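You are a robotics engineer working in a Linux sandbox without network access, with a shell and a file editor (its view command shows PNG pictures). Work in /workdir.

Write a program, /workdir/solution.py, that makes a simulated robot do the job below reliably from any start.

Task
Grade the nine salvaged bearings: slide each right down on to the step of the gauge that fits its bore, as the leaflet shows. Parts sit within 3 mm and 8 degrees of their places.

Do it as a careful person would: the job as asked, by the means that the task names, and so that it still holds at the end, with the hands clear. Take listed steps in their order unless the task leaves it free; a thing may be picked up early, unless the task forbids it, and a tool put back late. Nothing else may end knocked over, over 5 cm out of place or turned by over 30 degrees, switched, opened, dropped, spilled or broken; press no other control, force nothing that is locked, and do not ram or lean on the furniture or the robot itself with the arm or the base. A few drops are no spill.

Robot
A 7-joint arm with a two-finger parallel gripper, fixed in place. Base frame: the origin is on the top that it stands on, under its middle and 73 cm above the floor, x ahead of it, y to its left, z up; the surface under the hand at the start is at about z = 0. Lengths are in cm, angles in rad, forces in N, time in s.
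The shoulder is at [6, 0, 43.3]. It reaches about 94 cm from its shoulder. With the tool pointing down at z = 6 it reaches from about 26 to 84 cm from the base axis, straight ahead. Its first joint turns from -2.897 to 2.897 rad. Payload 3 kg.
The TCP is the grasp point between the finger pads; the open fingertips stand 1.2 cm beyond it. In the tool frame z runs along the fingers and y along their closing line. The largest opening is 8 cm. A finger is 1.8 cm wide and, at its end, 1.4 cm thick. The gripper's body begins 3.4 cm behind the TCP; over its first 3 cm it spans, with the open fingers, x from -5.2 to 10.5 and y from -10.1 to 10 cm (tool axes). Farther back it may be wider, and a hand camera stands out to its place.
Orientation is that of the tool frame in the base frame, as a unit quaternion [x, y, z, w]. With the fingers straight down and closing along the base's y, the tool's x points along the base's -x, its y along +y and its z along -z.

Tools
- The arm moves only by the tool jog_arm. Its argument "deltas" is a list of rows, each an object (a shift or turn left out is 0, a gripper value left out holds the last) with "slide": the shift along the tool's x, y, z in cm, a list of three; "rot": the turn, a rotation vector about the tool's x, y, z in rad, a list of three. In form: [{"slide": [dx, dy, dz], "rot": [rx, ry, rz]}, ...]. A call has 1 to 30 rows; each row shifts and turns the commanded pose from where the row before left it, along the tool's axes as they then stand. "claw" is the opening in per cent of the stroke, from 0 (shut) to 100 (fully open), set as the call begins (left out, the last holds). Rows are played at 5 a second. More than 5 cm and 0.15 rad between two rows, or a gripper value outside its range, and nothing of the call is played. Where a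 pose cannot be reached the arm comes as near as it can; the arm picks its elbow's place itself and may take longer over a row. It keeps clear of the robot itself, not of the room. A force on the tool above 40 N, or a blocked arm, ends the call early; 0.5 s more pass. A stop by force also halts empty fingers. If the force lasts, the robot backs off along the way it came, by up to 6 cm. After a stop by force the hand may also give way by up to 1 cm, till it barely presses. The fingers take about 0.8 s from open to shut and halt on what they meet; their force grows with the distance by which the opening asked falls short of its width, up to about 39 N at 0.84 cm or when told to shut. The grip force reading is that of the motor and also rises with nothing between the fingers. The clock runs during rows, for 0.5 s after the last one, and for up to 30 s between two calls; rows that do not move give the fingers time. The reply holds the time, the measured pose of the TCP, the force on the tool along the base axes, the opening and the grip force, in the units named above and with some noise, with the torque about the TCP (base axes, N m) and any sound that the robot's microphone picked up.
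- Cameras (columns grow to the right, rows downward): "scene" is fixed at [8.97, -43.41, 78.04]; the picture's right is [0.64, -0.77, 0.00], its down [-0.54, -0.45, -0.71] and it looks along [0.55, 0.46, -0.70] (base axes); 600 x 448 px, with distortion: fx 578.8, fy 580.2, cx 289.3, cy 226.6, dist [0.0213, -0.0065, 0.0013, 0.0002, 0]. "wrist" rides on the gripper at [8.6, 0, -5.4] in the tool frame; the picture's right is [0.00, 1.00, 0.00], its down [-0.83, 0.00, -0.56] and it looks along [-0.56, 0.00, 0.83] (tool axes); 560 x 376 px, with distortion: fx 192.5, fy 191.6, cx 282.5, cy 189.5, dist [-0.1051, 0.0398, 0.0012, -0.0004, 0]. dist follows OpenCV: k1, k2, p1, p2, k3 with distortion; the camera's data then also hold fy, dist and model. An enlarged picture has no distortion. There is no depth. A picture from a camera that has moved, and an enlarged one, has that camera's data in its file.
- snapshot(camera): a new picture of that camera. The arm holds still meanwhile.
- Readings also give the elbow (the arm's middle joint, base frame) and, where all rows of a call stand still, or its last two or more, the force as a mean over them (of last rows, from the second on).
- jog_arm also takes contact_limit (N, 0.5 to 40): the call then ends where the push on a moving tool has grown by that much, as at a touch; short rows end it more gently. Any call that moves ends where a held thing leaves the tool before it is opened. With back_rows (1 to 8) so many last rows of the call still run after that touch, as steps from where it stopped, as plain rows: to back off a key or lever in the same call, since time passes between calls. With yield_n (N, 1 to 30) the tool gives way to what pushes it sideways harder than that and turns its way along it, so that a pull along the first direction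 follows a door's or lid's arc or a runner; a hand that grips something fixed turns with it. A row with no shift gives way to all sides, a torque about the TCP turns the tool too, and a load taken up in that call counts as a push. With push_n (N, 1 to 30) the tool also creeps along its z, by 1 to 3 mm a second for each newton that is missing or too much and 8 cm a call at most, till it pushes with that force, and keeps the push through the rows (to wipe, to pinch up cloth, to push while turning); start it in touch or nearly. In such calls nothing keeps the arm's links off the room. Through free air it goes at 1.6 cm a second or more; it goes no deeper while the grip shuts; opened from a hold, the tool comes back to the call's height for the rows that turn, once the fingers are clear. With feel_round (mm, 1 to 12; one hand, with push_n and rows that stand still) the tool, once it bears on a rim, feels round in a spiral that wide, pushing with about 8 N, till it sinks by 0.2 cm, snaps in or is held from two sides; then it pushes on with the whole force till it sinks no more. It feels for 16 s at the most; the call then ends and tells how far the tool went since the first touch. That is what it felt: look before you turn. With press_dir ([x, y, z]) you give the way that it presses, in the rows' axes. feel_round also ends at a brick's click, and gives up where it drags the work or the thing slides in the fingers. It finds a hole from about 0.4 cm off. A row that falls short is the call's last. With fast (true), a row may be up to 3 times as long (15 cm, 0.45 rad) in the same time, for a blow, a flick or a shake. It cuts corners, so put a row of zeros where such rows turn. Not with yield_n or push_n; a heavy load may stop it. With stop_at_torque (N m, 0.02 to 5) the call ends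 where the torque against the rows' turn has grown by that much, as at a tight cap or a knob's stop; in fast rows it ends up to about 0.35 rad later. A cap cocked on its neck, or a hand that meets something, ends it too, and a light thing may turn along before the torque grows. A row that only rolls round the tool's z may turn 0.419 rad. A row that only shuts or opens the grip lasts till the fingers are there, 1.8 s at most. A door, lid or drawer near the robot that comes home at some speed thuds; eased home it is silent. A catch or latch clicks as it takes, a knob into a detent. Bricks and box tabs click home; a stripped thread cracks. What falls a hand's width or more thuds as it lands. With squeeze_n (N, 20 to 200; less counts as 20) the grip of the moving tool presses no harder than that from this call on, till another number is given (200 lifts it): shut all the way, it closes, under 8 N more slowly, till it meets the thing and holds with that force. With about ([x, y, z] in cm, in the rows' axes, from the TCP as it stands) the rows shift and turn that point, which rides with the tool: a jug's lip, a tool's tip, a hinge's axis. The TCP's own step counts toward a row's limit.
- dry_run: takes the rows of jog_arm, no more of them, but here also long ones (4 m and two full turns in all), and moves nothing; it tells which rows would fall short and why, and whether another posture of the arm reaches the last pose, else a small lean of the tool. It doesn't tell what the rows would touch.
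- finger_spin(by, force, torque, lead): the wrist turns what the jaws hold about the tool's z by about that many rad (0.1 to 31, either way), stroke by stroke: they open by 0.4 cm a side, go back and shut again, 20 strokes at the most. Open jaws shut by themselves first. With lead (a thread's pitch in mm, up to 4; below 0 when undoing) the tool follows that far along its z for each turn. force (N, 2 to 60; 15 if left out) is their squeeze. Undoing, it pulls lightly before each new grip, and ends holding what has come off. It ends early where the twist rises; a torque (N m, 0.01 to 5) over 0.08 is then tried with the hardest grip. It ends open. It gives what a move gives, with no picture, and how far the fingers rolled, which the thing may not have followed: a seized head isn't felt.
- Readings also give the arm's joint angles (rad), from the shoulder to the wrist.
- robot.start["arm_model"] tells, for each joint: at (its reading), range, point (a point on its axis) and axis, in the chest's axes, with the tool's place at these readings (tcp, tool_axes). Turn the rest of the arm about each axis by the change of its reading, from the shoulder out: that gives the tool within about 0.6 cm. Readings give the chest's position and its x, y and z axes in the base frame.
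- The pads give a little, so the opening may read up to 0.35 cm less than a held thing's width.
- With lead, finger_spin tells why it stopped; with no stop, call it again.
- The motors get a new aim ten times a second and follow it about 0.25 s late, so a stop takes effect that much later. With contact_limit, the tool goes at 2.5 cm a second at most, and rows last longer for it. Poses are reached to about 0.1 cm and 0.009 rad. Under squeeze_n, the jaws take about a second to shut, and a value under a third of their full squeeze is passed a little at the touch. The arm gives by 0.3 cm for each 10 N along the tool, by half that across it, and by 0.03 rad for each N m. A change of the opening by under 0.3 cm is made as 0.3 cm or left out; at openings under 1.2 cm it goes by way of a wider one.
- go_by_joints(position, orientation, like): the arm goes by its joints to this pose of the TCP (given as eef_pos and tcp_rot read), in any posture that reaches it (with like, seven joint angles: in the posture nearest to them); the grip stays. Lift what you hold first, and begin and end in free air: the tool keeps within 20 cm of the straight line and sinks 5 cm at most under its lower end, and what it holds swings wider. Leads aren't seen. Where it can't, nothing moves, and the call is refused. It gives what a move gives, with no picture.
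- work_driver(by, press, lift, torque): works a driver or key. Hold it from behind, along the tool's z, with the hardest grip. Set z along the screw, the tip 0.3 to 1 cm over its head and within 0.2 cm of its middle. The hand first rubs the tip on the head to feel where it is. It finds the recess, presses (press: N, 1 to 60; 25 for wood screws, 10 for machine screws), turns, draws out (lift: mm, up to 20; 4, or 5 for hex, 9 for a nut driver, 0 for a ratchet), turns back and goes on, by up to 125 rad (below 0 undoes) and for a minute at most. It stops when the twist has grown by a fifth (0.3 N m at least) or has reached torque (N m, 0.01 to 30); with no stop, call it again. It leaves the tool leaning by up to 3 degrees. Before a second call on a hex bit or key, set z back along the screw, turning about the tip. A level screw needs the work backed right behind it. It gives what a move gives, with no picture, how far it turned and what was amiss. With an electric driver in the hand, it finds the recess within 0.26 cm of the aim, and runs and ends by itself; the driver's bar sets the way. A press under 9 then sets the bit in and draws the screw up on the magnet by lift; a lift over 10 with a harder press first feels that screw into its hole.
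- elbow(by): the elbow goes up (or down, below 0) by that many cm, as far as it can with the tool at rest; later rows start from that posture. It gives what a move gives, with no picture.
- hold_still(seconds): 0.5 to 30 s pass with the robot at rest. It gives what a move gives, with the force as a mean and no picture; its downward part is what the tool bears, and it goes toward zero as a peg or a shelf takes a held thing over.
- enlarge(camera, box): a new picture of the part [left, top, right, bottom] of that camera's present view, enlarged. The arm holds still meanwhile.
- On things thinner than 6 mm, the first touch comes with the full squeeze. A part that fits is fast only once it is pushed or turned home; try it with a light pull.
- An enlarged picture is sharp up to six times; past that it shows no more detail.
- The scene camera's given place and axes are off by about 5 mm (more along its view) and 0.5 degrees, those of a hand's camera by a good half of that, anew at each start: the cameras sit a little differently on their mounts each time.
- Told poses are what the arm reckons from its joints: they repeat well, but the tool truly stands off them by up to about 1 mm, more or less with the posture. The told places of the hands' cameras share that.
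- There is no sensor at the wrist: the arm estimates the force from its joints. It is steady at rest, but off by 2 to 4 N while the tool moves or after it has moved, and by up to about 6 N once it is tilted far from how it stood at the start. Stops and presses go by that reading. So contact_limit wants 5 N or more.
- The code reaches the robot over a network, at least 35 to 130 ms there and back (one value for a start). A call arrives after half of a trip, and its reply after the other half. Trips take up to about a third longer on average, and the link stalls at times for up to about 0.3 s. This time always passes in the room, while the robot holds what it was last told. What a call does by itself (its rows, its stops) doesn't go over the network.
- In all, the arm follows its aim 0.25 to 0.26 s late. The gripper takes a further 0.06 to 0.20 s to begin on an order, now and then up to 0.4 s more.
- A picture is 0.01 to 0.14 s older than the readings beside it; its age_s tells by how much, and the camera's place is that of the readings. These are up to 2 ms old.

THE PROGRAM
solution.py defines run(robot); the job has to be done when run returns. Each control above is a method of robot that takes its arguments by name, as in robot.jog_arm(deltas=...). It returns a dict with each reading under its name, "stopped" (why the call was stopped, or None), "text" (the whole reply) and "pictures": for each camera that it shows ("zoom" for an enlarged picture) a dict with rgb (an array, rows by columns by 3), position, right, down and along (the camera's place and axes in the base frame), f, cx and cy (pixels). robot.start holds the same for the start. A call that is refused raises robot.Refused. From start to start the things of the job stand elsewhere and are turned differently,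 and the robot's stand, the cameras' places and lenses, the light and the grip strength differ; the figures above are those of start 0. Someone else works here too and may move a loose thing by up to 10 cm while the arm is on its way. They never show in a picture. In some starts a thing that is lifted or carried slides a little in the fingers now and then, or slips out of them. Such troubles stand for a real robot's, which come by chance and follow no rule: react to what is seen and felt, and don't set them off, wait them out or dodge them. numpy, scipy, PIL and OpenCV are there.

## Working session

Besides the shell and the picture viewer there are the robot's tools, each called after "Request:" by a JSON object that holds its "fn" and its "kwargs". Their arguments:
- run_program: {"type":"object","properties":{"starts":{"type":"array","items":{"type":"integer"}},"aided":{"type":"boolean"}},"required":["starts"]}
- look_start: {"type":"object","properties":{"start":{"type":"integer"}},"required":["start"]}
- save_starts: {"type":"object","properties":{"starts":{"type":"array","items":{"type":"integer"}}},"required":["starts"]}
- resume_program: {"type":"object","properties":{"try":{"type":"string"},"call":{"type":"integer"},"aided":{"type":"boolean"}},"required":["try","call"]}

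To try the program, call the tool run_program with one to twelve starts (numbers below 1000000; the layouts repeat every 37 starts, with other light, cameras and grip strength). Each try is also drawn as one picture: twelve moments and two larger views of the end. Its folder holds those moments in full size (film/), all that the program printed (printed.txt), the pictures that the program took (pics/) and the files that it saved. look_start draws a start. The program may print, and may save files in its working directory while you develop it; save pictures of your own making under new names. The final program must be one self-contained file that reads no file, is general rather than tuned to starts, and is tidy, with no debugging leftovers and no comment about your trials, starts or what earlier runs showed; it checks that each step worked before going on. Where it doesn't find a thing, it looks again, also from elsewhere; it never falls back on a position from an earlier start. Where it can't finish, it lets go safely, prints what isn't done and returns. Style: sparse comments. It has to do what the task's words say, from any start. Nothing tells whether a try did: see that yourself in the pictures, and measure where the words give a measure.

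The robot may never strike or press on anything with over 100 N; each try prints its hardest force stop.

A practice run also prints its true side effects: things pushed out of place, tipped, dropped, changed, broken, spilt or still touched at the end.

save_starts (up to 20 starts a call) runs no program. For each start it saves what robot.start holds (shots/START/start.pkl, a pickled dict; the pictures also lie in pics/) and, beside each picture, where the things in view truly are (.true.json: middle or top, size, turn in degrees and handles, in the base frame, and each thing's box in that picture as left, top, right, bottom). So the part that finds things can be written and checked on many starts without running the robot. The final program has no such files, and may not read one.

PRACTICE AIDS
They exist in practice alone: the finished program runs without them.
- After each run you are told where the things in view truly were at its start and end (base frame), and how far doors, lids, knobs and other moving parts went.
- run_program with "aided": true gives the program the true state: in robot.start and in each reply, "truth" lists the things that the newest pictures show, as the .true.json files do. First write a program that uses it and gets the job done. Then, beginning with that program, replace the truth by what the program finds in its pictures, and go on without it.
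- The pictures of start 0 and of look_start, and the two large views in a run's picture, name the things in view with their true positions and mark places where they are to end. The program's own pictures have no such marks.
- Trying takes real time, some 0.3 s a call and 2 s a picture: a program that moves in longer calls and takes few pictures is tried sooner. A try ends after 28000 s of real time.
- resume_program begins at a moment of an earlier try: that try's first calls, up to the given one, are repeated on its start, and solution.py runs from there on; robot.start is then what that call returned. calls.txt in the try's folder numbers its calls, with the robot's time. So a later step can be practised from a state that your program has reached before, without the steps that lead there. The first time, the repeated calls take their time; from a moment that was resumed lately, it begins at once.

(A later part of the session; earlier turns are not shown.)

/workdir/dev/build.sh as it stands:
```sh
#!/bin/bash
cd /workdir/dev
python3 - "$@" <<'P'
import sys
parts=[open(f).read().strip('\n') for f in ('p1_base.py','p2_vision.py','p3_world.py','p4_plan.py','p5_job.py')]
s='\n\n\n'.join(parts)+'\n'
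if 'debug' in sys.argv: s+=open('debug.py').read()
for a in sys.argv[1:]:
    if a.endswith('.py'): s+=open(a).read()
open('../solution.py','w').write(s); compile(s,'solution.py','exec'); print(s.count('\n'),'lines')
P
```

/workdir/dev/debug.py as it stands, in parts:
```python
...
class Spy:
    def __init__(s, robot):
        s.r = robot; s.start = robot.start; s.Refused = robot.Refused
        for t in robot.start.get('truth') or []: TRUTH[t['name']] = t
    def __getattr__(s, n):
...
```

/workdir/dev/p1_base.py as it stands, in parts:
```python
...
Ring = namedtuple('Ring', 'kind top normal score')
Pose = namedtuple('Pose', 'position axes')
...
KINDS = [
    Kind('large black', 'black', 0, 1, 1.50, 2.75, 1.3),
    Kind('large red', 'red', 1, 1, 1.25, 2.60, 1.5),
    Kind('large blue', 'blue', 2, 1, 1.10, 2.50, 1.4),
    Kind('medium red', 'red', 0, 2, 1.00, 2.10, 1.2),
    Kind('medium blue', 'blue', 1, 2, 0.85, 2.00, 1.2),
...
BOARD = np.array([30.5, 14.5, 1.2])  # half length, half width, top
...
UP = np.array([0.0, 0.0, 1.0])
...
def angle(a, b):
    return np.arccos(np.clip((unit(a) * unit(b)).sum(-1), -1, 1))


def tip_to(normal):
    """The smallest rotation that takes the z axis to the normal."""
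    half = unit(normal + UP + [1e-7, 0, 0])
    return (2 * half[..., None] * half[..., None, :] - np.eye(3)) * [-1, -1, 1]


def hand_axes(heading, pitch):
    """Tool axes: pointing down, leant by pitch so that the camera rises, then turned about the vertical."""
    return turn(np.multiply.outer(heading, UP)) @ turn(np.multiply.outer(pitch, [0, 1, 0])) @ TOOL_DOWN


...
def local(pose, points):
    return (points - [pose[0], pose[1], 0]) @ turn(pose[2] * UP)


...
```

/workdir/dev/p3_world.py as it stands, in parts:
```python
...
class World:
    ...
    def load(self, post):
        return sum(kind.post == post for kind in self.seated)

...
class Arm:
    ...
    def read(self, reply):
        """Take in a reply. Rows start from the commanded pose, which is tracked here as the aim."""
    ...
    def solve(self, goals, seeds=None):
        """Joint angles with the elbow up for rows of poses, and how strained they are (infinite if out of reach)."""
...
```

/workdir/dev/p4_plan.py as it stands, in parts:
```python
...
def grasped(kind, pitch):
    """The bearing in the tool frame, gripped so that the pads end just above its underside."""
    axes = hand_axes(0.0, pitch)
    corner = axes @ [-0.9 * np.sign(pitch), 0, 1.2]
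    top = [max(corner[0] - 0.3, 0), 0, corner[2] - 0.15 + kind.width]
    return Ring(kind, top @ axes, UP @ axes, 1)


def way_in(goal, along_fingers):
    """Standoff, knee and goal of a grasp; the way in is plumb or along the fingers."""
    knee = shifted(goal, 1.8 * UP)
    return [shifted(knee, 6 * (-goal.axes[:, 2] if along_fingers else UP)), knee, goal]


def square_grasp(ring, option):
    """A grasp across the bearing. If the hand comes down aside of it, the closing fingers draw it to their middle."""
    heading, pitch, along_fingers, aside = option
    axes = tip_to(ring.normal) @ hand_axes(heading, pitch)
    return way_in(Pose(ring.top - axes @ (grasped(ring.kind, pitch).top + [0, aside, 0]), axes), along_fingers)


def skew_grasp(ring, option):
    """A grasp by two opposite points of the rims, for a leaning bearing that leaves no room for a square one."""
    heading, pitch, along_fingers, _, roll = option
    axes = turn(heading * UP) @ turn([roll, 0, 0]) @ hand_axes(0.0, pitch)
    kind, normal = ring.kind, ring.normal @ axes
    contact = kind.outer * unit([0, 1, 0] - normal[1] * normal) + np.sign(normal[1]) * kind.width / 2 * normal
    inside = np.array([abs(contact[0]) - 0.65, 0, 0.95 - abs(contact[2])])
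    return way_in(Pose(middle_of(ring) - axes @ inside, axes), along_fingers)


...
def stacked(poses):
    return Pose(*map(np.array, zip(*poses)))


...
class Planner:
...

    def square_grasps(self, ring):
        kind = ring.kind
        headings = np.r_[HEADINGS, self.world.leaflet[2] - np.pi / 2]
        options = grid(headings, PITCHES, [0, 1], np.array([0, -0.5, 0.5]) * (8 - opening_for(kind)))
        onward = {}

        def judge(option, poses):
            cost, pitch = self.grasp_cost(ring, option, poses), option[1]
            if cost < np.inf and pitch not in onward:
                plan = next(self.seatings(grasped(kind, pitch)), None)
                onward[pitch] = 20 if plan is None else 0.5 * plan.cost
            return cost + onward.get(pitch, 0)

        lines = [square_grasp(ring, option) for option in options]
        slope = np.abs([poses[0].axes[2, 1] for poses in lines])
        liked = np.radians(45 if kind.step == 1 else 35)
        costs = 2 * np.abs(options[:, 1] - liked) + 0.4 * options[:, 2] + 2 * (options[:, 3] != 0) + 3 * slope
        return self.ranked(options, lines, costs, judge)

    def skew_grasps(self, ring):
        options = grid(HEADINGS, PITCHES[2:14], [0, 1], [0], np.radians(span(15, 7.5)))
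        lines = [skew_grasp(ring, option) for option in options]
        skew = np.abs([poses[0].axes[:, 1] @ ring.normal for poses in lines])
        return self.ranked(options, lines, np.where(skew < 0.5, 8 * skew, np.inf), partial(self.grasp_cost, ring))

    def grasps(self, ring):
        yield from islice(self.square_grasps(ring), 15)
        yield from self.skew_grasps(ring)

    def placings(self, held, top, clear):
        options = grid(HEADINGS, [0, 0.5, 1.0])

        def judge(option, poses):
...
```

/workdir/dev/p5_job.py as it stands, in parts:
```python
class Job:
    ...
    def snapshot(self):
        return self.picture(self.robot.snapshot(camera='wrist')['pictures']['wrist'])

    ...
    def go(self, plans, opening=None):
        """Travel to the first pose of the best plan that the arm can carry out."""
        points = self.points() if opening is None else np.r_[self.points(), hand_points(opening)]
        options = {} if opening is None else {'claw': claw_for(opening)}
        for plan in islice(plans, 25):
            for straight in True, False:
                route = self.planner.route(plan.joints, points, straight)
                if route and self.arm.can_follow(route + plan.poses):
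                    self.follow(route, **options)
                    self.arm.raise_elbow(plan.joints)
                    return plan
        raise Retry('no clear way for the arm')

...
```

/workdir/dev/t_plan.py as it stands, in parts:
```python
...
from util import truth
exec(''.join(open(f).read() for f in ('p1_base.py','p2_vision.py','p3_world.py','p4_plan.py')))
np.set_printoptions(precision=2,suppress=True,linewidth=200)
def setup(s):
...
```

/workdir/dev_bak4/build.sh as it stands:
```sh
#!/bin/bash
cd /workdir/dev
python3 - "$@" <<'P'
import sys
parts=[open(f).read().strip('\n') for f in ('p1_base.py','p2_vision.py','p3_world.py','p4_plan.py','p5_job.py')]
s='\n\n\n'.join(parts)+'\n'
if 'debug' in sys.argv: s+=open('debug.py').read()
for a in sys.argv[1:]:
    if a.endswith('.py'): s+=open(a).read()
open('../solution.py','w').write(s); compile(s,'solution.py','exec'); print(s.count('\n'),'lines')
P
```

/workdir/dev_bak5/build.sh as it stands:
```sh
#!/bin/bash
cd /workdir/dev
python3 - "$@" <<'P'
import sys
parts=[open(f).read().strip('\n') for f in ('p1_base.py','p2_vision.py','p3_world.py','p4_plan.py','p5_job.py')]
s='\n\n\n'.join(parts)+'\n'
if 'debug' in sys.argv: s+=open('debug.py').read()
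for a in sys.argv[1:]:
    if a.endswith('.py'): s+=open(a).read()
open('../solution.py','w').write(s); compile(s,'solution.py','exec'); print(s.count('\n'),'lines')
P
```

```bash
cd /workdir; cp -r dev dev_bak6; cd dev; ./build.sh; python - <<'E'
s=open('p4_plan.py').read()
old=s[s.index('def square_grasp(ring, option):'):s.index('def skew_grasp(')]
new='''def square_grasp(ring, option, ahead=0.0):
    """A grasp across the bearing. If the hand comes down aside of it, the closing fingers draw it to their middle."""
    heading, pitch, along_fingers, aside = option
    axes = tip_to(ring.normal) @ hand_axes(heading, pitch)
    inside = grasped(ring.kind, pitch).top + [-ahead, aside, 0] @ hand_axes(0.0, pitch)
    return way_in(Pose(ring.top - axes @ inside, axes), along_fingers)


'''
s=s.replace(old,new)
s=s.replace('''    def square_grasps(self, ring):
''','''    def square_grasps(self, ring, ahead=0.0):
''')
s=s.replace('lines = [square_grasp(ring, option) for option in options]','lines = [square_grasp(ring, option, ahead) for option in options]')
s=s.replace('''        yield from islice(self.square_grasps(ring), 15)
        yield from self.skew_grasps(ring)
''','''        yield from islice(self.square_grasps(ring), 15)
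        # At the end of the arm's reach, the front of the pads has to do.
        for share in 0.4, 0.75:
            yield from islice(self.square_grasps(ring, share * ring.kind.width), 3)
        yield from self.skew_grasps(ring)
''')
open('p4_plan.py','w').write(s)
s=open('p5_job.py').read()
s=s.replace('for plan in islice(plans, 25):','for plan in islice(plans, 30):')
open('p5_job.py','w').write(s)
E
cat > t_far2.py <<'E'
from t_plan import *
arm,w,P=setup(145); w.loose.clear()
k=KINDS[3]
for x in (90.3,90.5,90.8,91.1,91.3,91.5):
    r=Ring(k,np.array([x,0,k.width]),UP,1); t=time.time()
    for g in islice(P.grasps(r),3):
        print(x,round(g.cost,1),np.degrees(g.option[:2]),g.option[2:],g.poses[-1].position,arm.solve(stacked(g.poses[-1:]))[0][0],'%.1f'%(time.time()-t),flush=True)
print('standing')
for x,y,a in ((23,9,90),(23,9,0),(23,9,45),(45,-4,0),(45,-4,90),(75,0,30),(86,0,90),(86,0,0)):
    z=1.2 if (np.abs(local(w.board,np.array([x,y,0.]))[:2])<BOARD[:2]).all() else 0
    for sg in (1,-1):
        n=sg*np.array([np.cos(np.radians(a)),np.sin(np.radians(a)),0]); r=Ring(k,np.array([x,y,z+k.outer])+n*k.width/2,n,1); t=time.time()
        g=next(P.grasps(r),None)
        print(x,y,a,sg,None if g is None else (round(g.cost,1),np.degrees(g.option[:2]),g.option[2:]),'%.1f'%(time.time()-t),flush=True)
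E
OMP_NUM_THREADS=1 timeout 570 python t_far2.py
```

```text
1391 lines
90.3 5.1 [165.  35.] [ 0.   -1.35] [89.95 -1.3   1.65] [ 0.03  1.61 -0.12  0.69 -0.25  0.26 -2.58] 2.8
90.3 5.4 [150.  40.] [ 0.   -1.35] [89.63 -1.17  1.65] [ 0.09  1.61 -0.23  0.69 -0.59  0.34 -1.95] 3.0
90.3 5.7 [165.  35.] [ 1.   -1.35] [89.95 -1.3   1.65] [ 0.03  1.61 -0.12  0.69 -0.25  0.26 -2.58] 3.1
90.5 2.9 [-180.   35.] [0. 0.] [90.02 -0.    1.65] [-0.    1.61  0.    0.71  0.    0.21 -3.14] 5.4
90.5 3.4 [-180.   35.] [1. 0.] [90.02 -0.    1.65] [-0.    1.61  0.    0.71  0.    0.21 -3.14] 5.4
90.5 4.9 [-180.   35.] [0.   1.35] [90.02  1.35  1.65] [ 0.02  1.61 -0.01  0.71 -0.02  0.21 -3.1 ] 5.8
90.8 5.5 [150.  40.] [ 0.   -1.35] [89.71 -0.93  1.65] [ 0.09  1.62 -0.23  0.67 -0.59  0.35 -1.95] 5.6
90.8 6.0 [150.  40.] [ 1.   -1.35] [89.71 -0.93  1.65] [ 0.09  1.62 -0.23  0.67 -0.59  0.35 -1.95] 5.7
90.8 2.8 [-180.   35.] [0. 0.] [89.9  -0.    1.65] [-0.    1.6   0.    0.73  0.    0.2  -3.14] 8.6
91.1 5.1 [165.  35.] [ 0.   -1.35] [89.88 -1.07  1.65] [ 0.04  1.61 -0.13  0.7  -0.26  0.26 -2.57] 8.1
91.1 5.4 [150.  40.] [ 0.   -1.35] [89.65 -0.72  1.65] [ 0.09  1.61 -0.23  0.68 -0.59  0.35 -1.94] 8.4
91.1 5.6 [165.  35.] [ 1.   -1.35] [89.88 -1.07  1.65] [ 0.04  1.61 -0.13  0.7  -0.26  0.26 -2.57] 8.4
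standing
23 9 90 1 (np.float64(4.6), array([60., 55.]), array([1.  , 0.  , 0.26])) 16.5
23 9 90 -1 (np.float64(4.6), array([60., 55.]), array([1.  , 0.  , 0.26])) 15.5
23 9 0 1 (np.float64(3.8), array([-180.,   60.]), array([1., 0.])) 3.4
23 9 0 -1 (np.float64(0.3), array([ 0., 50.]), array([ 1.  ,  0.  , -0.26])) 9.4
23 9 45 1 (np.float64(3.6), array([-135.,   60.]), array([1., 0.])) 2.5
23 9 45 -1 (np.float64(0.3), array([45., 50.]), array([1.  , 0.  , 0.13])) 9.2
45 -4 0 1 (np.float64(3.7), array([-180.,   65.]), array([0., 0.])) 3.1
45 -4 0 -1 (np.float64(8.6), array([ 0., 80.]), array([0.  , 1.35])) 4.9
45 -4 90 1 (np.float64(0.4), array([90.,  0.]), array([0.  , 0.  , 0.26])) 20.9
45 -4 90 -1 (np.float64(2.7), array([90., 55.]), array([0., 0.])) 3.3
75 0 30 1 (np.float64(6.6), array([-150.,   65.]), array([0.  , 1.35])) 3.3
75 0 30 -1 (np.float64(3.4), array([30., 70.]), array([0., 0.])) 5.7
86 0 90 1 (np.float64(1.7), array([-90.,   0.]), array([1.  , 0.  , 0.13])) 11.3
86 0 90 -1 (np.float64(1.7), array([-90.,   0.]), array([1.  , 0.  , 0.13])) 13.4
86 0 0 1 (np.float64(0.8), array([-180.,   20.]), array([0., 0., 0.])) 11.7
86 0 0 -1 (np.float64(2.3), array([ 0., 70.]), array([0., 0.])) 4.4
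```

```bash
cd /workdir/dev; ./build.sh debug; cat brief.sh; cat > t_kinds.py <<'E'
from t_plan import *
for s in map(int,sys.argv[1:]):
    arm,w,P=setup(s)
    for k in KINDS:
        if k not in w.loose: continue
        r=w.loose[k]
        g=next(P.square_grasps(r),None)
        if g is None:
            out=[next(P.square_grasps(r,sh*k.width),None) for sh in (0.4,0.75)]+[next(P.skew_grasps(r),None)]
            print(s,s%37,k.name,r.top,'tilt %.0f'%np.degrees(angle(r.normal,UP)),[None if g is None else (round(float(g.cost),1),np.degrees(g.option[:2]).round(),g.option[2:]) for g in out],flush=True)
        del w.loose[k]; w.seated.append(k)
print('done')
E
(OMP_NUM_THREADS=1 nohup python t_kinds.py $(seq 2001 2037) > kinds.txt 2>&1 &)
```

```text
1465 lines
#!/bin/bash
for d in /workdir/runs/$1*; do echo "#### $d"; grep -v EXTRA $d/printed.txt | grep -E "STOP|DRY|calibrate|bearing:|=====|Stopped|seated|Error|find_plate|find_leaflet|find_board|NOTE" | sed 's/jog_arm stopped in //; s/: the force on the tool changed by as much as was asked; the commanded po[s]*//; s/array//g' | cut -c1-170; done
```

Request:
{"fn": "run_program", "kwargs": {"starts": [145], "aided": true}}

```text
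start 145: the program ran to its end; ended at 368 s after 208 calls; force stops 0; side effects: none; picture: runs/046_start145/film.png
truly, at the start (base frame, cm): large black bearing middle [79.6, 14.0, 1.9], turned -79.0 degrees; medium red bearing middle [86.9, 4.3, 0.6], turned 36.0 degrees; small blue bearing middle [34.6, -9.0, 1.7], turned -144.0 degrees; large red bearing middle [27.0, 5.0, 2.0], turned 0.0 degrees; medium blue bearing middle [37.2, 18.3, 1.8], turned -174.0 degrees; small black bearing middle [70.0, 6.9, 1.7], turned -149.0 degrees; large blue bearing middle [79.6, -4.2, 1.9], turned 10.0 degrees; medium black bearing middle [30.7, 13.2, 1.8], turned -157.0 degrees; small red bearing middle [33.2, 2.5, 1.6], turned -16.0 degrees; leaflet middle [50.9, 35.9, 13.3], turned -4.0 degrees; bearing gauge middle [53.0, 6.5, 5.3], turned 0.0 degrees; bearing board middle [53.0, 5.0, 0.6], turned 0.0 degrees
truly, at the end (base frame, cm): large black bearing middle [44.5, 7.0, 4.3], turned -169.0 degrees; medium red bearing middle [44.5, 7.0, 6.2], turned -129.0 degrees; small blue bearing middle [44.5, 7.0, 8.0], turned -114.0 degrees; large red bearing middle [53.0, 7.0, 4.4], turned 75.0 degrees; medium blue bearing middle [53.0, 7.0, 6.4], turned 141.0 degrees; small black bearing middle [53.0, 7.0, 8.2], turned -148.0 degrees; large blue bearing middle [61.5, 7.0, 4.3], turned -80.0 degrees; medium black bearing middle [61.5, 7.0, 6.3], turned -173.0 degrees; small red bearing middle [61.5, 7.0, 7.9], turned -16.0 degrees; bearing gauge middle [53.0, 6.5, 5.3], turned 0.0 degrees; bearing board middle [53.0, 5.0, 0.6], turned 0.0 degrees; leaflet middle [50.9, 35.9, 13.3], turned -4.0 degrees
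```

Request:
{"fn": "resume_program", "kwargs": {"try": "043_start145", "call": 104, "aided": true}}

```text
start 145: the program ran to its end; ended at 193 s after 0 calls; force stops 0; side effects: none; picture: runs/047_start145/film.png
truly, at the start (base frame, cm): large black bearing middle [79.6, 14.0, 1.9], turned -79.0 degrees; medium red bearing middle [86.9, 4.3, 0.6], turned 36.0 degrees; small blue bearing middle [34.6, -9.0, 1.7], turned -144.0 degrees; large red bearing middle [27.0, 5.0, 2.0], turned 0.0 degrees; medium blue bearing middle [37.2, 18.3, 1.8], turned -174.0 degrees; small black bearing middle [70.0, 6.9, 1.7], turned -149.0 degrees; large blue bearing middle [79.6, -4.2, 1.9], turned 10.0 degrees; medium black bearing middle [30.7, 13.2, 1.8], turned -157.0 degrees; small red bearing middle [33.2, 2.5, 1.6], turned -16.0 degrees; leaflet middle [50.9, 35.9, 13.3], turned -4.0 degrees; bearing gauge middle [53.0, 6.5, 5.3], turned 0.0 degrees; bearing board middle [53.0, 5.0, 0.6], turned 0.0 degrees
truly, at the end (base frame, cm): large black bearing middle [44.5, 7.0, 4.3], turned -169.0 degrees; medium red bearing middle [90.8, 0.0, 0.6], turned 27.0 degrees; small blue bearing middle [34.6, -9.0, 1.7], turned -144.0 degrees; large red bearing middle [53.0, 7.0, 4.4], turned -44.0 degrees; medium blue bearing middle [37.2, 18.3, 1.8], turned -174.0 degrees; small black bearing middle [70.0, 6.9, 1.7], turned -149.0 degrees; large blue bearing middle [61.5, 7.0, 4.3], turned 115.0 degrees; medium black bearing middle [30.7, 13.2, 1.8], turned -157.0 degrees; small red bearing middle [33.2, 2.5, 1.6], turned -16.0 degrees; bearing gauge middle [53.0, 6.5, 5.3], turned 0.0 degrees; bearing board middle [53.0, 5.0, 0.6],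 turned 0.0 degrees; leaflet middle [50.9, 35.9, 13.3], turned -4.0 degrees
```

```bash
cd /workdir/dev; cat kinds.txt; ls ../runs | tail -3; d=$(ls -d ../runs/* | tail -1); grep -v "^ *$" $d/printed.txt | cut -c1-220 | sed -n 1,130p
```

```text
2001 3 medium black [ 6.54 24.14  1.96] tilt 41 [None, None, (2.2, array([75., 45.]), array([ 1.  ,  0.  , -0.13]))]
045_start139
046_start145
047_start145
Traceback (most recent call last):
  File "solution.py", line 1462, in run
    try: _run(Spy(robot))
         ~~~~^^^^^^^^^^^^
  File "solution.py", line 1387, in run
    job = Job(robot)
  File "solution.py", line 1026, in __init__
    self.lens = Picture(robot.start['pictures']['wrist'])
                        ~~~~~~~~~~~~~~~~~~~~~~~^^^^^^^^^
KeyError: 'wrist'
```

```bash
cd /workdir/dev; python - <<'E'
s=open('debug.py').read()
s=s.replace('''s.r = robot; s.start = robot.start; s.Refused = robot.Refused
''','''s.r = robot; s.start = dict(robot.start); s.Refused = robot.Refused
        if 'wrist' not in (s.start.get('pictures') or {}):
            s.start['pictures'] = {c: robot.snapshot(camera=c)['pictures'][c] for c in ('scene', 'wrist')}
        if 'arm_model' not in s.start: s.start['arm_model'] = pickle.load(open('/workdir/shots/145/start.pkl', 'rb'))['arm_model']
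''')
open('debug.py','w').write(s)
E
./build.sh debug
```

```text
1468 lines
```

Request:
{"fn": "resume_program", "kwargs": {"try": "043_start145", "call": 104, "aided": true}}

```text
start 145: the program ran to its end; ended at 481 s after 158 calls; force stops 0; side effects: none; picture: runs/048_start145/film.png
truly, at the start (base frame, cm): large black bearing middle [79.6, 14.0, 1.9], turned -79.0 degrees; medium red bearing middle [86.9, 4.3, 0.6], turned 36.0 degrees; small blue bearing middle [34.6, -9.0, 1.7], turned -144.0 degrees; large red bearing middle [27.0, 5.0, 2.0], turned 0.0 degrees; medium blue bearing middle [37.2, 18.3, 1.8], turned -174.0 degrees; small black bearing middle [70.0, 6.9, 1.7], turned -149.0 degrees; large blue bearing middle [79.6, -4.2, 1.9], turned 10.0 degrees; medium black bearing middle [30.7, 13.2, 1.8], turned -157.0 degrees; small red bearing middle [33.2, 2.5, 1.6], turned -16.0 degrees; leaflet middle [50.9, 35.9, 13.3], turned -4.0 degrees; bearing gauge middle [53.0, 6.5, 5.3], turned 0.0 degrees; bearing board middle [53.0, 5.0, 0.6], turned 0.0 degrees
truly, at the end (base frame, cm): large black bearing middle [44.5, 7.0, 4.3], turned -169.0 degrees; medium red bearing middle [44.5, 7.0, 6.2], turned -123.0 degrees; small blue bearing middle [44.5, 7.0, 8.0], turned -114.0 degrees; large red bearing middle [53.0, 7.0, 4.4], turned -45.0 degrees; medium blue bearing middle [53.0, 7.0, 6.4], turned 156.0 degrees; small black bearing middle [53.0, 7.0, 8.2], turned -149.0 degrees; large blue bearing middle [61.5, 7.0, 4.3], turned 115.0 degrees; medium black bearing middle [61.5, 7.0, 6.3], turned -172.0 degrees; small red bearing middle [61.5, 7.0, 7.9], turned -16.0 degrees; bearing gauge middle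 [53.0, 6.5, 5.3], turned 0.0 degrees; bearing board middle [53.0, 5.0, 0.6], turned 0.0 degrees; leaflet middle [50.9, 35.9, 13.3], turned -4.0 degrees
```

```bash
cd /workdir/dev; cat kinds.txt; d=$(ls -d ../runs/* | tail -1); grep -v "^ *$" $d/printed.txt | grep -v EXTRA | cut -c1-200 | sed -n 1,150p
```

```text
2001 3 medium black [ 6.54 24.14  1.96] tilt 41 [None, None, (2.2, array([75., 45.]), array([ 1.  ,  0.  , -0.13]))]
Traceback (most recent call last):
  File "/workdir/dev/t_kinds.py", line 3, in <module>
    arm,w,P=setup(s)
            ~~~~~^^^
  File "/workdir/dev/t_plan.py", line 6, in setup
    d=pickle.load(open(f'../shots/{s}/start.pkl','rb')); T=truth(s)
                  ~~~~^^^^^^^^^^^^^^^^^^^^^^^^^^^^^^^^
FileNotFoundError: [Errno 2] No such file or directory: '../shots/2027/start.pkl'
  [   6 1.8] find_plate: ('#None', ('ERR', array([  1.62,  -0.5 , 179.17])), 0.47)
  [   7 0.8] find_plate: ('#None', ('ERR', array([ 0.5 ,  0.25, -0.31])), 0.39)
  [  12 0.6] go: cost 23.1 opt [15. 35.  3.] at [61.17  7.74 32.6 ] q [ 0.06  0.53  0.12  1.57 -0.11  1.66 -0.05] plan-q [-0.1   0.    0.13 -0.01 -0.05  0.01  0.04]
  [  15 1.3] find_plate: ('#1', ('ERR', array([ 0.5 , -0.25,  0.  ])), 0.65)
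  [  17 0.1] locate_post: #2 post 0 shift [-0.02  0.14 -0.06] score 0.63
  [  17 0.1] locate_post: #2 post 2 shift [-0.21  0.08  0.08] score 0.61
  [  17 0.1] locate_post: #2 post 0 shift [-0.33  0.97 -0.19] score 0.44
  [  17 0.1] locate_post: #2 post 2 shift [ 0.21  0.38 -0.15] score 0.40
  [  21 0.7] go: cost 12.9 opt [90.  5.  3.] at [53.54 19.62 39.94] q [ 0.11 -0.05  0.3   2.21 -0.08  1.02 -1.12] plan-q [-0.3  -0.    0.3   0.    0.02 -0.01 -0.01]
  [  23 0.8] find_leaflet: (('ERR', array([0.48, 0.1 , 0.36])), 0.67)
  [  26 0.5] go: cost 0.4 opt [90.  5.  3.] at [53.53  1.61 28.28] q [-0.06  0.03  0.11  2.47 -0.15  0.65 -1.4 ] plan-q [-0.11  0.    0.11  0.   -0.   -0.    0.01]
  [  28 0.7] locate_post: #4 post 0 shift [-0.22  0.61 -0.03] score 0.77
  [  30 0.7] locate_post: #5 post 2 shift [-0.24  0.51 -0.04] score 0.78
  [  33 0.5] go: cost 0.5 opt [90.  5.  3.] at [53.49  7.86 15.72] q [ 0.06  0.37  0.09  2.42 -0.33  0.38 -1.12] plan-q [-0.15  0.    0.13 -0.01 -0.13  0.01  0.1 ]
  [  35 1.0] locate_post: #6 post 0 shift [-0.31  0.59 -0.09] score 0.76
  [  38 1.0] locate_post: #7 post 2 shift [-0.31  0.53 -0.07] score 0.81
  [  42 0.5] go: cost 0.8 opt [-90.   5.   3.] at [53.49  5.66 15.73] q [ 0.41  0.37 -0.25  2.44  0.5   0.37  1.28] plan-q [ 0.35  0.02 -0.31 -0.02  0.29  0.04 -0.21]
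  [  44 1.1] locate_post: #8 post 0 shift [-0.57 -0.08 -0.06] score 0.81
  [  46 1.0] locate_post: #9 post 2 shift [-0.58 -0.18 -0.06] score 0.87
  [  46 0.1] calibrate: (array([ 0.03, -0.25, -0.23]), array([ 1.19,  5.56, -0.88]), ('ERR', array([ 0.06, -0.04, -0.22])), array([0.14, 0.1 , 0.17, 0.16, 0.08, 0.09]))
  [  47 0.8] find_leaflet: (('ERR', array([-0.02, -0.15, -0.32])), 0.66)
  [  48 0.8] find_board: (('ERR', array([-0.01, -0.04, -0.1 ])), 0.81)
  [  53 0.5] go: cost 0.7 opt [30. 35.  3.] at [33.99 15.93 19.63] q [ 0.41  0.17  0.11  2.55 -0.02  1.04  0.02] plan-q [-0.11  0.    0.11 -0.   -0.02  0.    0.02]
  [  59 4.7] find_rings: #10 doubt
        medium blue 0.90 c [37.29 18.25  1.73] tilt 1.4 ERR [ 0.09 -0.05 -0.07]/0
        medium black 0.86 c [30.74 13.15  1.75] tilt 1.6 ERR [ 0.04 -0.05 -0.05]/0
  [  62 0.5] go: cost 0.6 opt [ 0. 35.  3.] at [34.72 -2.99 19.53] q [ 0.1   0.1  -0.18  2.66 -0.03  1.   -0.05] plan-q [ 0.18  0.   -0.18  0.    0.02 -0.   -0.02]
  [  65 1.9] find_rings: #11 doubt
        medium black 0.86 c [30.81 13.23  1.65] tilt 0.7 ERR [ 0.11  0.03 -0.15]/0
        small blue 0.81 c [34.62 -9.02  1.82] tilt 0.8 ERR [ 0.02 -0.02  0.12]/0
        small red 0.67 c [33.23  2.36  1.96] tilt 3.8 ERR [ 0.03 -0.14  0.36]/0
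  [  68 0.4] find_rings: #12 doubt
        small red 0.96 c [33.29  2.47  1.61] tilt 0.6 ERR [ 0.09 -0.03  0.01]/0
  [  70 0.6] go: cost 1.2 opt [75. 35.  3.] at [77.45  2.49 19.55] q [ 0.2   0.99 -0.05  1.16 -0.52  1.31 -0.92] plan-q [-0.03 -0.    0.05 -0.   -0.04  0.01  0.01]
  [  75 3.6] find_rings: #13 doubt
        medium red 0.86 c [90.83 -0.1   0.56] tilt 0.2 ERR [ 0.03 -0.1  -0.04]/0
        small black 0.85 c [70.1   6.83  1.72] tilt 0.4 ERR [ 0.1  -0.07  0.02]/0
  [  78 0.4] go: cost 0.9 opt [90. 35.  3.] at [76.02 18.72 19.52] q [ 0.39  1.02  0.01  1.11 -0.58  1.32 -0.94] plan-q [-0.07  0.    0.11 -0.01 -0.09  0.03  0.03]
  [  82 2.6] find_rings: #14 doubt
        large blue 0.82 c [61.46  6.96  4.27] tilt 0.7 ERR [-0.04 -0.04 -0.03]/0
        small black 0.79 c [70.03  6.86  1.69] tilt 0.1 ERR [ 0.03 -0.04 -0.01]/0
        medium blue 0.77 c [64.47  8.52  9.35] tilt 0.8 ERR [27.27 -9.78  7.55]/0
  [  86 0.5] go: cost 0.7 opt [15. 35.  3.] at [58.63  7.95 19.56] q [ 0.24  0.64 -0.08  1.75 -0.01  1.37 -0.1 ] plan-q [ 0.06  0.   -0.07 -0.    0.04  0.   -0.03]
  [  92 4.4] find_rings: #15 doubt
        large red 0.95 c [53.07  6.97  4.43] tilt 2.9 ERR [ 0.07 -0.03  0.03]/0
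        large blue 0.84 c [61.48  6.91  4.46] tilt 1.0 ERR [-0.02 -0.09  0.16]/0
        medium red 0.92 c [53.35  6.95  9.24] tilt 2.1 ERR [-37.45   6.95   8.64]/0
        large black 0.83 c [44.59  6.97  4.3 ] tilt 0.6 ERR [ 0.09 -0.03 -0.  ]/0
        medium blue 0.77 c [60.05  6.9   9.52] tilt 1.0 ERR [ 22.85 -11.4    7.72]/0
  [  96 0.7] find_rings: #16 doubt
        large black 0.85 c [44.54  7.    4.21] tilt 0.2 ERR [ 0.04 -0.   -0.09]/0
  [  96 5.6] grade: ======== large black True [44.5, 7.0, 4.3]
  [  98 0.6] find_rings: #17 doubt
        large red 0.97 c [53.05  6.99  4.36] tilt 1.2 ERR [ 0.05 -0.01 -0.04]/0
  [  98 0.7] grade: ======== large red True [53.0, 7.0, 4.4]
  [ 100 0.7] find_rings: #18 doubt
        large blue 0.85 c [61.54  6.94  4.31] tilt 0.3 ERR [ 0.04 -0.06  0.01]/0
  [ 100 0.8] grade: ======== large blue True [61.5, 7.0, 4.3]
  [ 118 8.8] go: cost 2.6 opt [-180.   35.    0.    0.] at [89.92 -0.2   9.4 ] q [-0.28  1.37  0.4   1.01 -0.93  0.26 -2.62] plan-q [-0.28  0.07  0.4  -0.08 -0.93  0.12  0.52]
  [ 120 0.5] find_rings: #19 doubt
        medium red 0.91 c [90.79 -0.05  0.64] tilt 1.0 ERR [-0.01 -0.05  0.04]/0
  [ 131 0.5] find_rings: #20 doubt
        medium red 0.93 c [90.66 -0.07  8.43] tilt 0.8 ERR [0.06 0.03 0.03]/0
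  [ 131 0.6] measure_held: top [ 0.49 -0.04  0.76] pitch 34.3 roll -0.2 w 4.09
  [ 139 0.7] go: cost 0.9 opt [30.  0.] at [48.16  9.14 12.97] q [ 0.33  0.54 -0.06  2.16 -0.14  1.03 -0.15] plan-q [ 0.04 -0.   -0.03 -0.    0.02  0.   -0.01]
  [ 140 0.2] locate_post: #21 post 0 shift [ 0.   -0.03  0.02] score 0.83
  [ 144 0.9] find_rings: #22 doubt
        medium red 0.92 c [44.6   6.95 10.62] tilt 0.9 ERR [ 0.1  -0.05  0.02]/1
  [ 144 0.9] measure_held: top [ 0.47 -0.04  0.76] pitch 34.9 roll 0.3 w 4.09
  [ 165 0.7] find_rings: #23 doubt
        medium red 0.84 c [44.56  7.    6.21] tilt 0.3 ERR [ 0.06 -0.    0.01]/0
  [ 165 12.5] grade: ======== medium red True [44.5, 7.0, 6.2]
  [ 173 3.5] go: cost 0.6 opt [60. 35.  0.  0.] at [37.38 18.19 10.58] q [ 0.54  0.48  0.07  2.39 -0.37  0.87 -0.12] plan-q [-0.13  0.    0.12 -0.   -0.08  0.02  0.05]
  [ 176 1.6] find_rings: #24 doubt
        medium blue 0.91 c [37.25 18.29  1.8 ] tilt 1.1 ERR [ 0.05 -0.01 -0.  ]/0
  [ 193 0.7] find_rings: #25 doubt
        medium blue 0.90 c [37.28 18.26  9.6 ] tilt 0.7 ERR [ 0.08 -0.04 -0.  ]/0
  [ 193 0.7] measure_held: top [-0.31 -0.04  0.29] pitch 34.4 roll -0.1 w 3.89
  [ 199 0.5] go: cost 0.3 opt [30.  0.] at [56.53  9.06 13.02] q [ 0.28  0.7  -0.05  1.84 -0.14  1.18 -0.2 ] plan-q [ 0.02 -0.   -0.02  0.    0.01 -0.   -0.01]
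  [ 201 0.2] locate_post: #26 post 1 shift [-0.01  0.02  0.02] score 0.87
  [ 206 0.7] find_rings: #27 doubt
        medium blue 0.90 c [53.01  6.99 10.78] tilt 0.4 ERR [ 0.01 -0.01 -0.02]/1
  [ 206 0.8] measure_held: top [-0.31 -0.04  0.29] pitch 34.5 roll 0.1 w 3.89
    STOP jog_arm stopped in row 19: the force on the tool changed by as much as was asked; the commanded po [52.92, 6.92, 7.44] [-0.2, 1.5, 1.9] 3.89
  [ 227 0.8] find_rings: #28 doubt
        medium blue 0.77 c [53.03  6.93  6.43] tilt 0.2 ERR [ 0.03 -0.07  0.03]/1
  [ 227 0.8] measure_held: top [-0.31 -0.04  0.29] pitch 34.8 roll 0.1 w 3.89
  [ 234 0.8] find_rings: #29 doubt
        medium blue 0.81 c [53.    6.94  6.35] tilt 0.3 ERR [ 0.   -0.06 -0.05]/0
  [ 234 9.0] grade: ======== medium blue True [53.0, 7.0, 6.4]
  [ 241 2.8] go: cost 0.3 opt [30. 35.  0.  0.] at [30.78 13.21 10.57] q [ 0.39  0.38  0.09  2.63 -0.08  0.74  0.04] plan-q [-0.11 -0.    0.09  0.   -0.06 -0.01  0.04]
  [ 243 0.6] find_rings: #30 doubt
        medium black 0.93 c [30.76 13.18  1.78] tilt 0.8 ERR [ 0.06 -0.02 -0.02]/0
  [ 257 0.7] find_rings: #31 doubt
        medium black 0.95 c [30.69 13.04  9.54] tilt 0.3 ERR [ 0.09 -0.06  0.04]/0
  [ 257 0.7] measure_held: top [-0.25 -0.05  0.5 ] pitch 35.0 roll -0.1 w 3.40
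  [ 262 0.6] go: cost 0.4 opt [15.  0.] at [65.38  7.94 12.76] q [ 0.18  0.96 -0.04  1.36 -0.04  1.43 -0.1 ] plan-q [ 0.02 -0.   -0.02  0.    0.02 -0.   -0.01]
  [ 264 0.2] locate_post: #32 post 2 shift [-0.02  0.03  0.03] score 0.82
  [ 268 1.2] find_rings: #33 doubt
        medium black 0.94 c [61.49  6.91 10.35] tilt 0.3 ERR [-0.01 -0.09  0.05]/0
  [ 268 1.2] measure_held: top [-0.25 -0.05  0.5 ] pitch 34.9 roll -0.3 w 3.40
  [ 282 1.0] find_rings: #34 doubt
        medium black 0.86 c [61.54  6.95  6.24] tilt 0.2 ERR [ 0.04 -0.05 -0.06]/0
  [ 282 7.3] grade: ======== medium black True [61.5, 7.0, 6.3]
  [ 289 3.4] go: cost 0.4 opt [-15.  35.   0.   0.] at [34.68 -9.04 10.62] q [-0.07  0.41 -0.2   2.57  0.1   0.78 -0.11] plan-q [ 0.23  0.01 -0.19  0.    0.12 -0.   -0.1 ]
  [ 291 0.6] find_rings: #35 doubt
        small blue 0.87 c [34.62 -9.06  1.75] tilt 1.6 ERR [ 0.02 -0.06  0.05]/0
  [ 301 0.6] find_rings: #36 doubt
        small blue 0.90 c [34.52 -9.14  9.41] tilt 0.4 ERR [ 0.02 -0.04  0.01]/0
  [ 301 0.6] measure_held: top [-0.39 -0.04  0.59] pitch 34.9 roll 0.3 w 3.07
  [ 304 0.4] go: cost 0.2 opt [15.  0.] at [48.51  8.04 13.11] q [ 0.19  0.55  0.01  2.14 -0.04  1.06 -0.03] plan-q [-0.01 -0.    0.01 -0.   -0.    0.    0.01]
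  [ 305 0.1] locate_post: #37 post 0 shift [-0.01 -0.03  0.03] score 0.82
  [ 309 0.9] find_rings: #38 doubt
        small blue 0.91 c [44.44  6.94 10.48] tilt 0.2 ERR [ 0.04 -0.06 -0.02]/0
  [ 309 1.0] measure_held: top [-0.39 -0.04  0.58] pitch 34.7 roll 0.1 w 3.07
  [ 321 0.8] find_rings: #39 doubt
        small blue 0.87 c [44.58  6.97  8.07] tilt 0.5 ERR [ 0.08 -0.03  0.07]/0
  [ 321 7.0] grade: ======== small blue True [44.5, 7.0, 8.0]
  [ 328 3.3] go: cost 0.5 opt [ 0. 30.  0.  0.] at [70.03  6.84 10.7 ] q [ 0.11  1.09 -0.02  1.16  0.06  1.41  0.07] plan-q [ 0.02 -0.01 -0.03  0.01  0.02 -0.01 -0.01]
  [ 330 0.6] find_rings: #40 doubt
        small black 0.91 c [70.07  6.84  1.74] tilt 0.9 ERR [ 0.07 -0.06  0.04]/0
  [ 344 0.6] find_rings: #41 doubt
        small black 0.94 c [69.92  6.81  9.43] tilt 0.6 ERR [0.02 0.01 0.03]/0
  [ 344 0.6] measure_held: top [-0.3  -0.04  0.7 ] pitch 30.3 roll -0.4 w 2.87
  [ 349 0.4] go: cost 0.2 opt [0. 0.] at [57.79  7.02 13.  ] q [ 0.16  0.69 -0.04  1.85  0.09  1.13  0.06] plan-q [ 0.05  0.   -0.05 -0.    0.04  0.   -0.02]
  [ 350 0.2] locate_post: #42 post 1 shift [-0.01  0.01  0.03] score 0.84
  [ 355 1.1] find_rings: #43 doubt
        small black 0.92 c [52.95  6.99 10.53] tilt 0.4 ERR [ 0.05 -0.01  0.03]/0
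  [ 355 1.1] measure_held: top [-0.3  -0.04  0.71] pitch 29.9 roll -0.3 w 2.87
  [ 371 1.3] find_rings: #44 doubt
        small black 0.86 c [53.04  6.97  8.17] tilt 0.1 ERR [ 0.04 -0.03 -0.03]/0
  [ 371 7.7] grade: ======== small black True [53.0, 7.0, 8.2]
  [ 381 3.8] go: cost 0.6 opt [ 0. 30.  0.  0.] at [33.37  2.4  10.67] q [ 0.13  0.34 -0.04  2.71  0.1   0.62 -0.02] plan-q [ 0.07  0.   -0.06 -0.    0.04  0.   -0.03]
  [ 383 0.4] find_rings: #45 doubt
        small red 0.86 c [33.26  2.45  1.62] tilt 0.5 ERR [ 0.06 -0.05  0.02]/0
  [ 394 0.7] find_rings: #46 doubt
        small red 0.94 c [33.28  2.4   9.37] tilt 0.6 ERR [-0.02 -0.   -0.03]/0
  [ 394 0.7] measure_held: top [-0.43 -0.04  0.75] pitch 30.2 roll -0.5 w 2.28
  [ 399 0.6] go: cost 0.3 opt [0. 0.] at [66.28  6.91 12.79] q [ 0.12  0.92 -0.03  1.42  0.07  1.33  0.07] plan-q [ 0.03  0.   -0.04 -0.    0.03  0.   -0.02]
  [ 401 0.2] locate_post: #47 post 2 shift [0.01 0.03 0.03] score 0.91
  [ 405 0.8] find_rings: #48 doubt
        small red 0.91 c [61.48  6.89 10.27] tilt 0.3 ERR [-0.02 -0.01  0.07]/0
  [ 405 0.9] measure_held: top [-0.42 -0.04  0.74] pitch 30.2 roll -0.5 w 2.28
  [ 416 0.9] find_rings: #49 doubt
        small red 0.82 c [61.62  6.99  7.95] tilt 0.2 ERR [ 0.12 -0.01  0.05]/0
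  [ 416 7.7] grade: ======== small red True [61.5, 7.0, 7.9]
All nine bearings are seated.
```

```bash
cd /workdir/runs; ls -d *start114 *start2186 *start3 *start40 2>/dev/null; for d in $(ls -d *start114); do echo $d; grep -v "^ *$" $d/printed.txt | grep -c .; done; d=$(ls -d *start114 | head -1); cat $d/printed.txt | head -20; sed -n 120,215p $d/calls.txt | tr '\n' ';'; ls $d/film; cd ../dev; (OMP_NUM_THREADS=1 nohup python t_kinds.py 27 28 29 30 31 32 33 34 35 36 2064 2065 2066 2067 2068 2069 2070 2071 2072 2073 2074 > kinds2.txt 2>&1 &)
```

```text
014_start3
018_start40
026_start114
038_start114
039_start114
040_start114
041_start114
041_start2186
026_start114
3
038_start114
13
039_start114
12
040_start114
12
041_start114
217
medium black bearing: no clear way for the arm
medium black bearing: it has to be laid flat first
All nine bearings are seated.
120 250.6 s jog_arm;121 251.7 s jog_arm;122 253.3 s jog_arm;123 253.4 s enlarge;124 255.1 s dry_run;125 258.2 s jog_arm;126 258.3 s enlarge;127 260.3 s jog_arm;128 260.4 s enlarge;129 263.4 s jog_arm;130 267.8 s jog_arm;131 269.9 s jog_arm;132 271.3 s jog_arm;133 271.4 s enlarge;134 285.0 s dry_run;135 286.5 s jog_arm;136 286.6 s enlarge;137 290.9 s dry_run;138 291.9 s jog_arm;139 292.1 s enlarge;140 297.2 s dry_run;141 299.0 s jog_arm;142 299.1 s enlarge;143 307.7 s dry_run;144 309.7 s jog_arm;145 309.8 s enlarge;146 314.2 s dry_run;147 316.6 s jog_arm;148 316.8 s enlarge;149 319.7 s dry_run;150 322.0 s jog_arm;151 322.1 s enlarge;152 323.8 s dry_run;153 326.4 s jog_arm;154 326.6 s enlarge;155 329.9 s dry_run;156 332.1 s jog_arm;157 332.2 s enlarge;158 339.6 s dry_run;159 342.4 s jog_arm;160 342.5 s enlarge;161 349.8 s enlarge;162 353.0 s dry_run;163 357.0 s jog_arm;164 357.2 s enlarge;165 362.4 s dry_run;166 364.2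 s jog_arm;167 364.4 s enlarge;168 371.0 s dry_run;169 374.5 s jog_arm;170 374.6 s enlarge;171 375.9 s dry_run;172 378.3 s jog_arm;173 378.4 s enlarge;174 380.3 s dry_run;175 387.1 s jog_arm;176 388.4 s jog_arm;177 388.5 s enlarge;178 389.6 s dry_run;179 395.0 s jog_arm;180 395.1 s enlarge;181 396.3 s enlarge;182 408.8 s dry_run;183 410.4 s jog_arm;184 410.5 s enlarge;185 414.6 s jog_arm;186 416.7 s jog_arm;187 418.9 s jog_arm;188 420.1 s jog_arm;189 421.7 s jog_arm;190 451.8 s dry_run;191 455.7 s jog_arm;192 456.8 s elbow;193 461.2 s jog_arm;194 463.1 s jog_arm;195 465.1 s jog_arm;196 466.3 s jog_arm;197 466.9 s dry_run;198 471.6 s jog_arm;199 471.7 s enlarge;200 479.6 s dry_run;201 481.4 s jog_arm;202 481.6 s enlarge;203 485.6 s jog_arm;204 487.7 s jog_arm;205 489.9 s jog_arm;206 490.9 s jog_arm;207 492.6 s jog_arm;208 492.7 s enlarge;209 494.1 s dry_run;210 497.1 s jog_arm;211 497.2 s enlarge;212 498.9 s jog_arm;213 499.0 s enlarge;214 501.6 s jog_arm;215 506.0 s jog_arm;00_0s.png
01_23s.png
02_52s.png
03_83s.png
04_105s.png
05_134s.png
06_181s.png
07_232s.png
08_308s.png
09_395s.png
10_506s.png
11_615s.png
```

```bash
cd /workdir; cat > solution.py <<'E'
def run(robot):
    print(robot.start.get('text','')[:900])
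    robot.snapshot(camera='scene'); robot.snapshot(camera='wrist')
E
```

```text
(no output)
```

Request:
{"fn": "resume_program", "kwargs": {"try": "026_start114", "call": 193, "aided": true}}

```text
start 114: the program ran to its end; ended at 462 s after 2 calls; force stops 0; side effects: bg is still touched; picture: runs/049_start114/film.png
truly, at the start (base frame, cm): large black bearing middle [43.3, 63.0, 1.9], turned -87.0 degrees; medium red bearing middle [54.4, 61.5, 1.8], turned 174.0 degrees; small blue bearing middle [22.5, 20.8, 1.7], turned -98.0 degrees; large red bearing middle [15.6, 22.6, 2.0], turned 45.0 degrees; medium blue bearing middle [18.0, 33.9, 1.8], turned 54.0 degrees; small black bearing middle [47.6, 50.2, 1.7], turned 137.0 degrees; large blue bearing middle [57.1, 44.9, 1.9], turned 112.0 degrees; medium black bearing middle [6.8, 24.4, 1.5], turned -19.0 degrees; small red bearing middle [21.9, 28.3, 1.6], turned 45.0 degrees; leaflet middle [12.6, 62.5, 13.3], turned 55.0 degrees; bearing gauge middle [32.9, 42.1, 5.3], turned 45.0 degrees; bearing board middle [33.9, 41.0, 0.6], turned 45.0 degrees
truly, at the end (base frame, cm): large black bearing middle [26.5, 36.4, 4.2], turned -117.0 degrees; medium red bearing middle [26.5, 36.4, 6.2], turned 8.0 degrees; large red bearing middle [32.5, 42.4, 4.3], turned 45.0 degrees; medium blue bearing middle [32.5, 42.4, 6.4], turned 53.0 degrees; small black bearing middle [47.6, 50.2, 1.7], turned 137.0 degrees; large blue bearing middle [38.5, 48.4, 4.3], turned 82.0 degrees; medium black bearing middle [35.4, 28.2, 2.7], turned 77.0 degrees; bearing board middle [33.9, 41.0, 0.6], turned 45.0 degrees; bearing gauge middle [32.9, 42.1, 5.2], turned 45.0 degrees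; leaflet middle [12.6, 62.5, 13.3], turned 55.0 degrees
time_s: 461.1
eef_pos: [35.03, 28.32, 3.75]
tcp_rot: [0.918, -0.121, 0.375, 0.042]
force: [2.2, -1.2, 3.0]
ft_torque: [0.14, 0.58, -0.04]
width: 3.46
grasp_force: 34.0
joint angles: [1.354, 0.733, -0.358, 2.391, -1.82, 0.532, 0.035]
elbow: [14.59, 25.69, 61.58]
joints allow a turn about the tool's z of: [2.094, -3.665]
chest position: [-0.01, -0.02, 43.31]
chest axes: [[1.0, 0.0, -0.0001], [0.0, 1.0, 0.0001], [0.0001, -0.0001, 1.0]]
```

View /workdir/runs/049_start114/film.png

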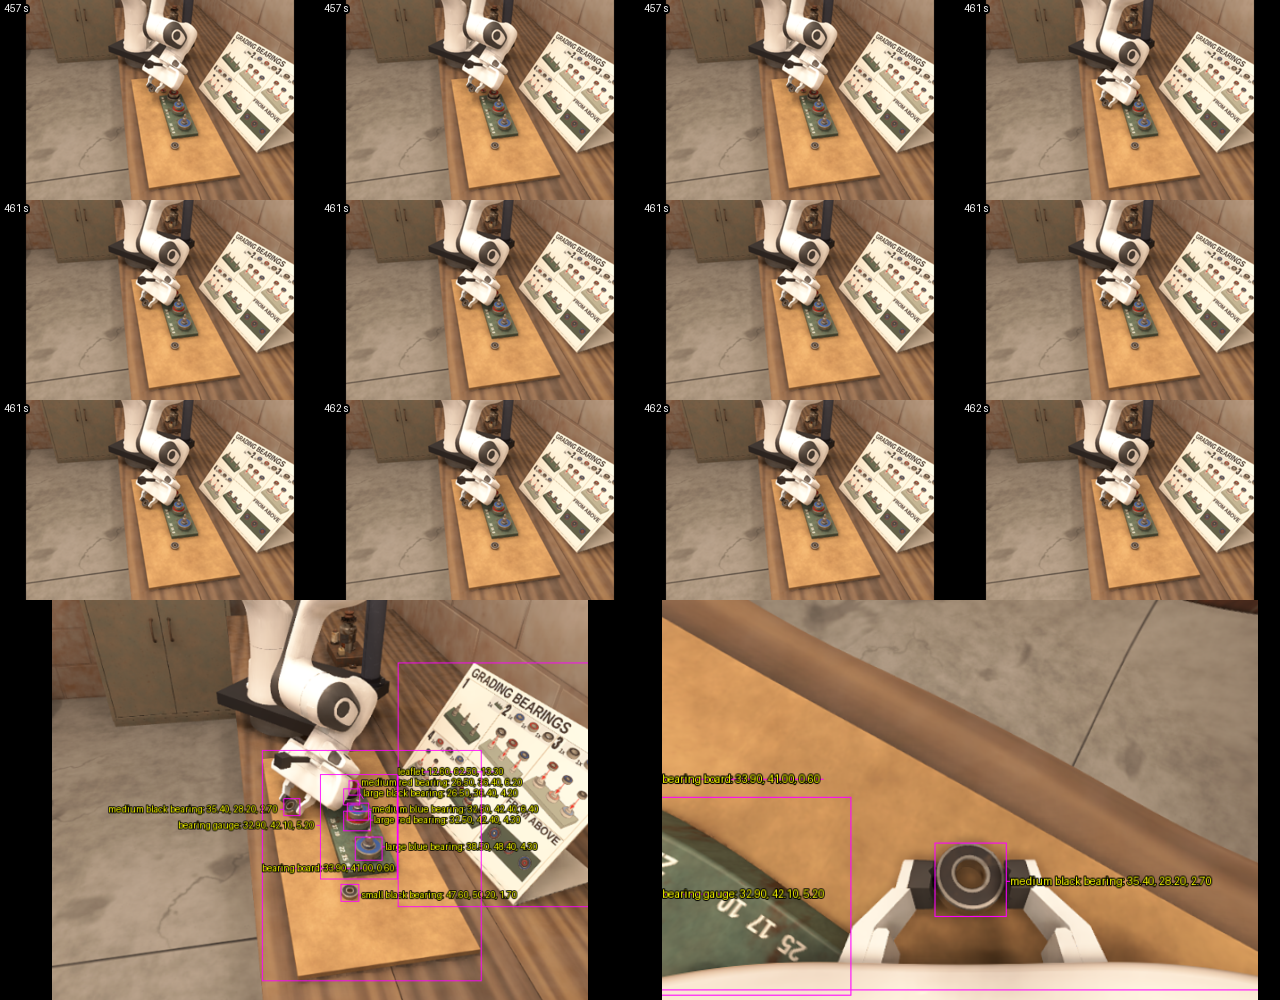

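```bash
cd /workdir/runs/049_start114; ls pics film; diff <(sed -n '/def put_down/,/def recover/p' ../026_start114/solution.py) <(sed -n '/def put_down/,/def recover/p' ../../dev/p5_job.py)
```

```text
film:
00_457s.png
01_457s.png
02_457s.png
03_461s.png
04_461s.png
05_461s.png
06_461s.png
07_461s.png
08_461s.png
09_462s.png
10_462s.png
11_462s.png

pics:
237_scene.json
237_scene.png
238_wrist.json
238_wrist.png
```

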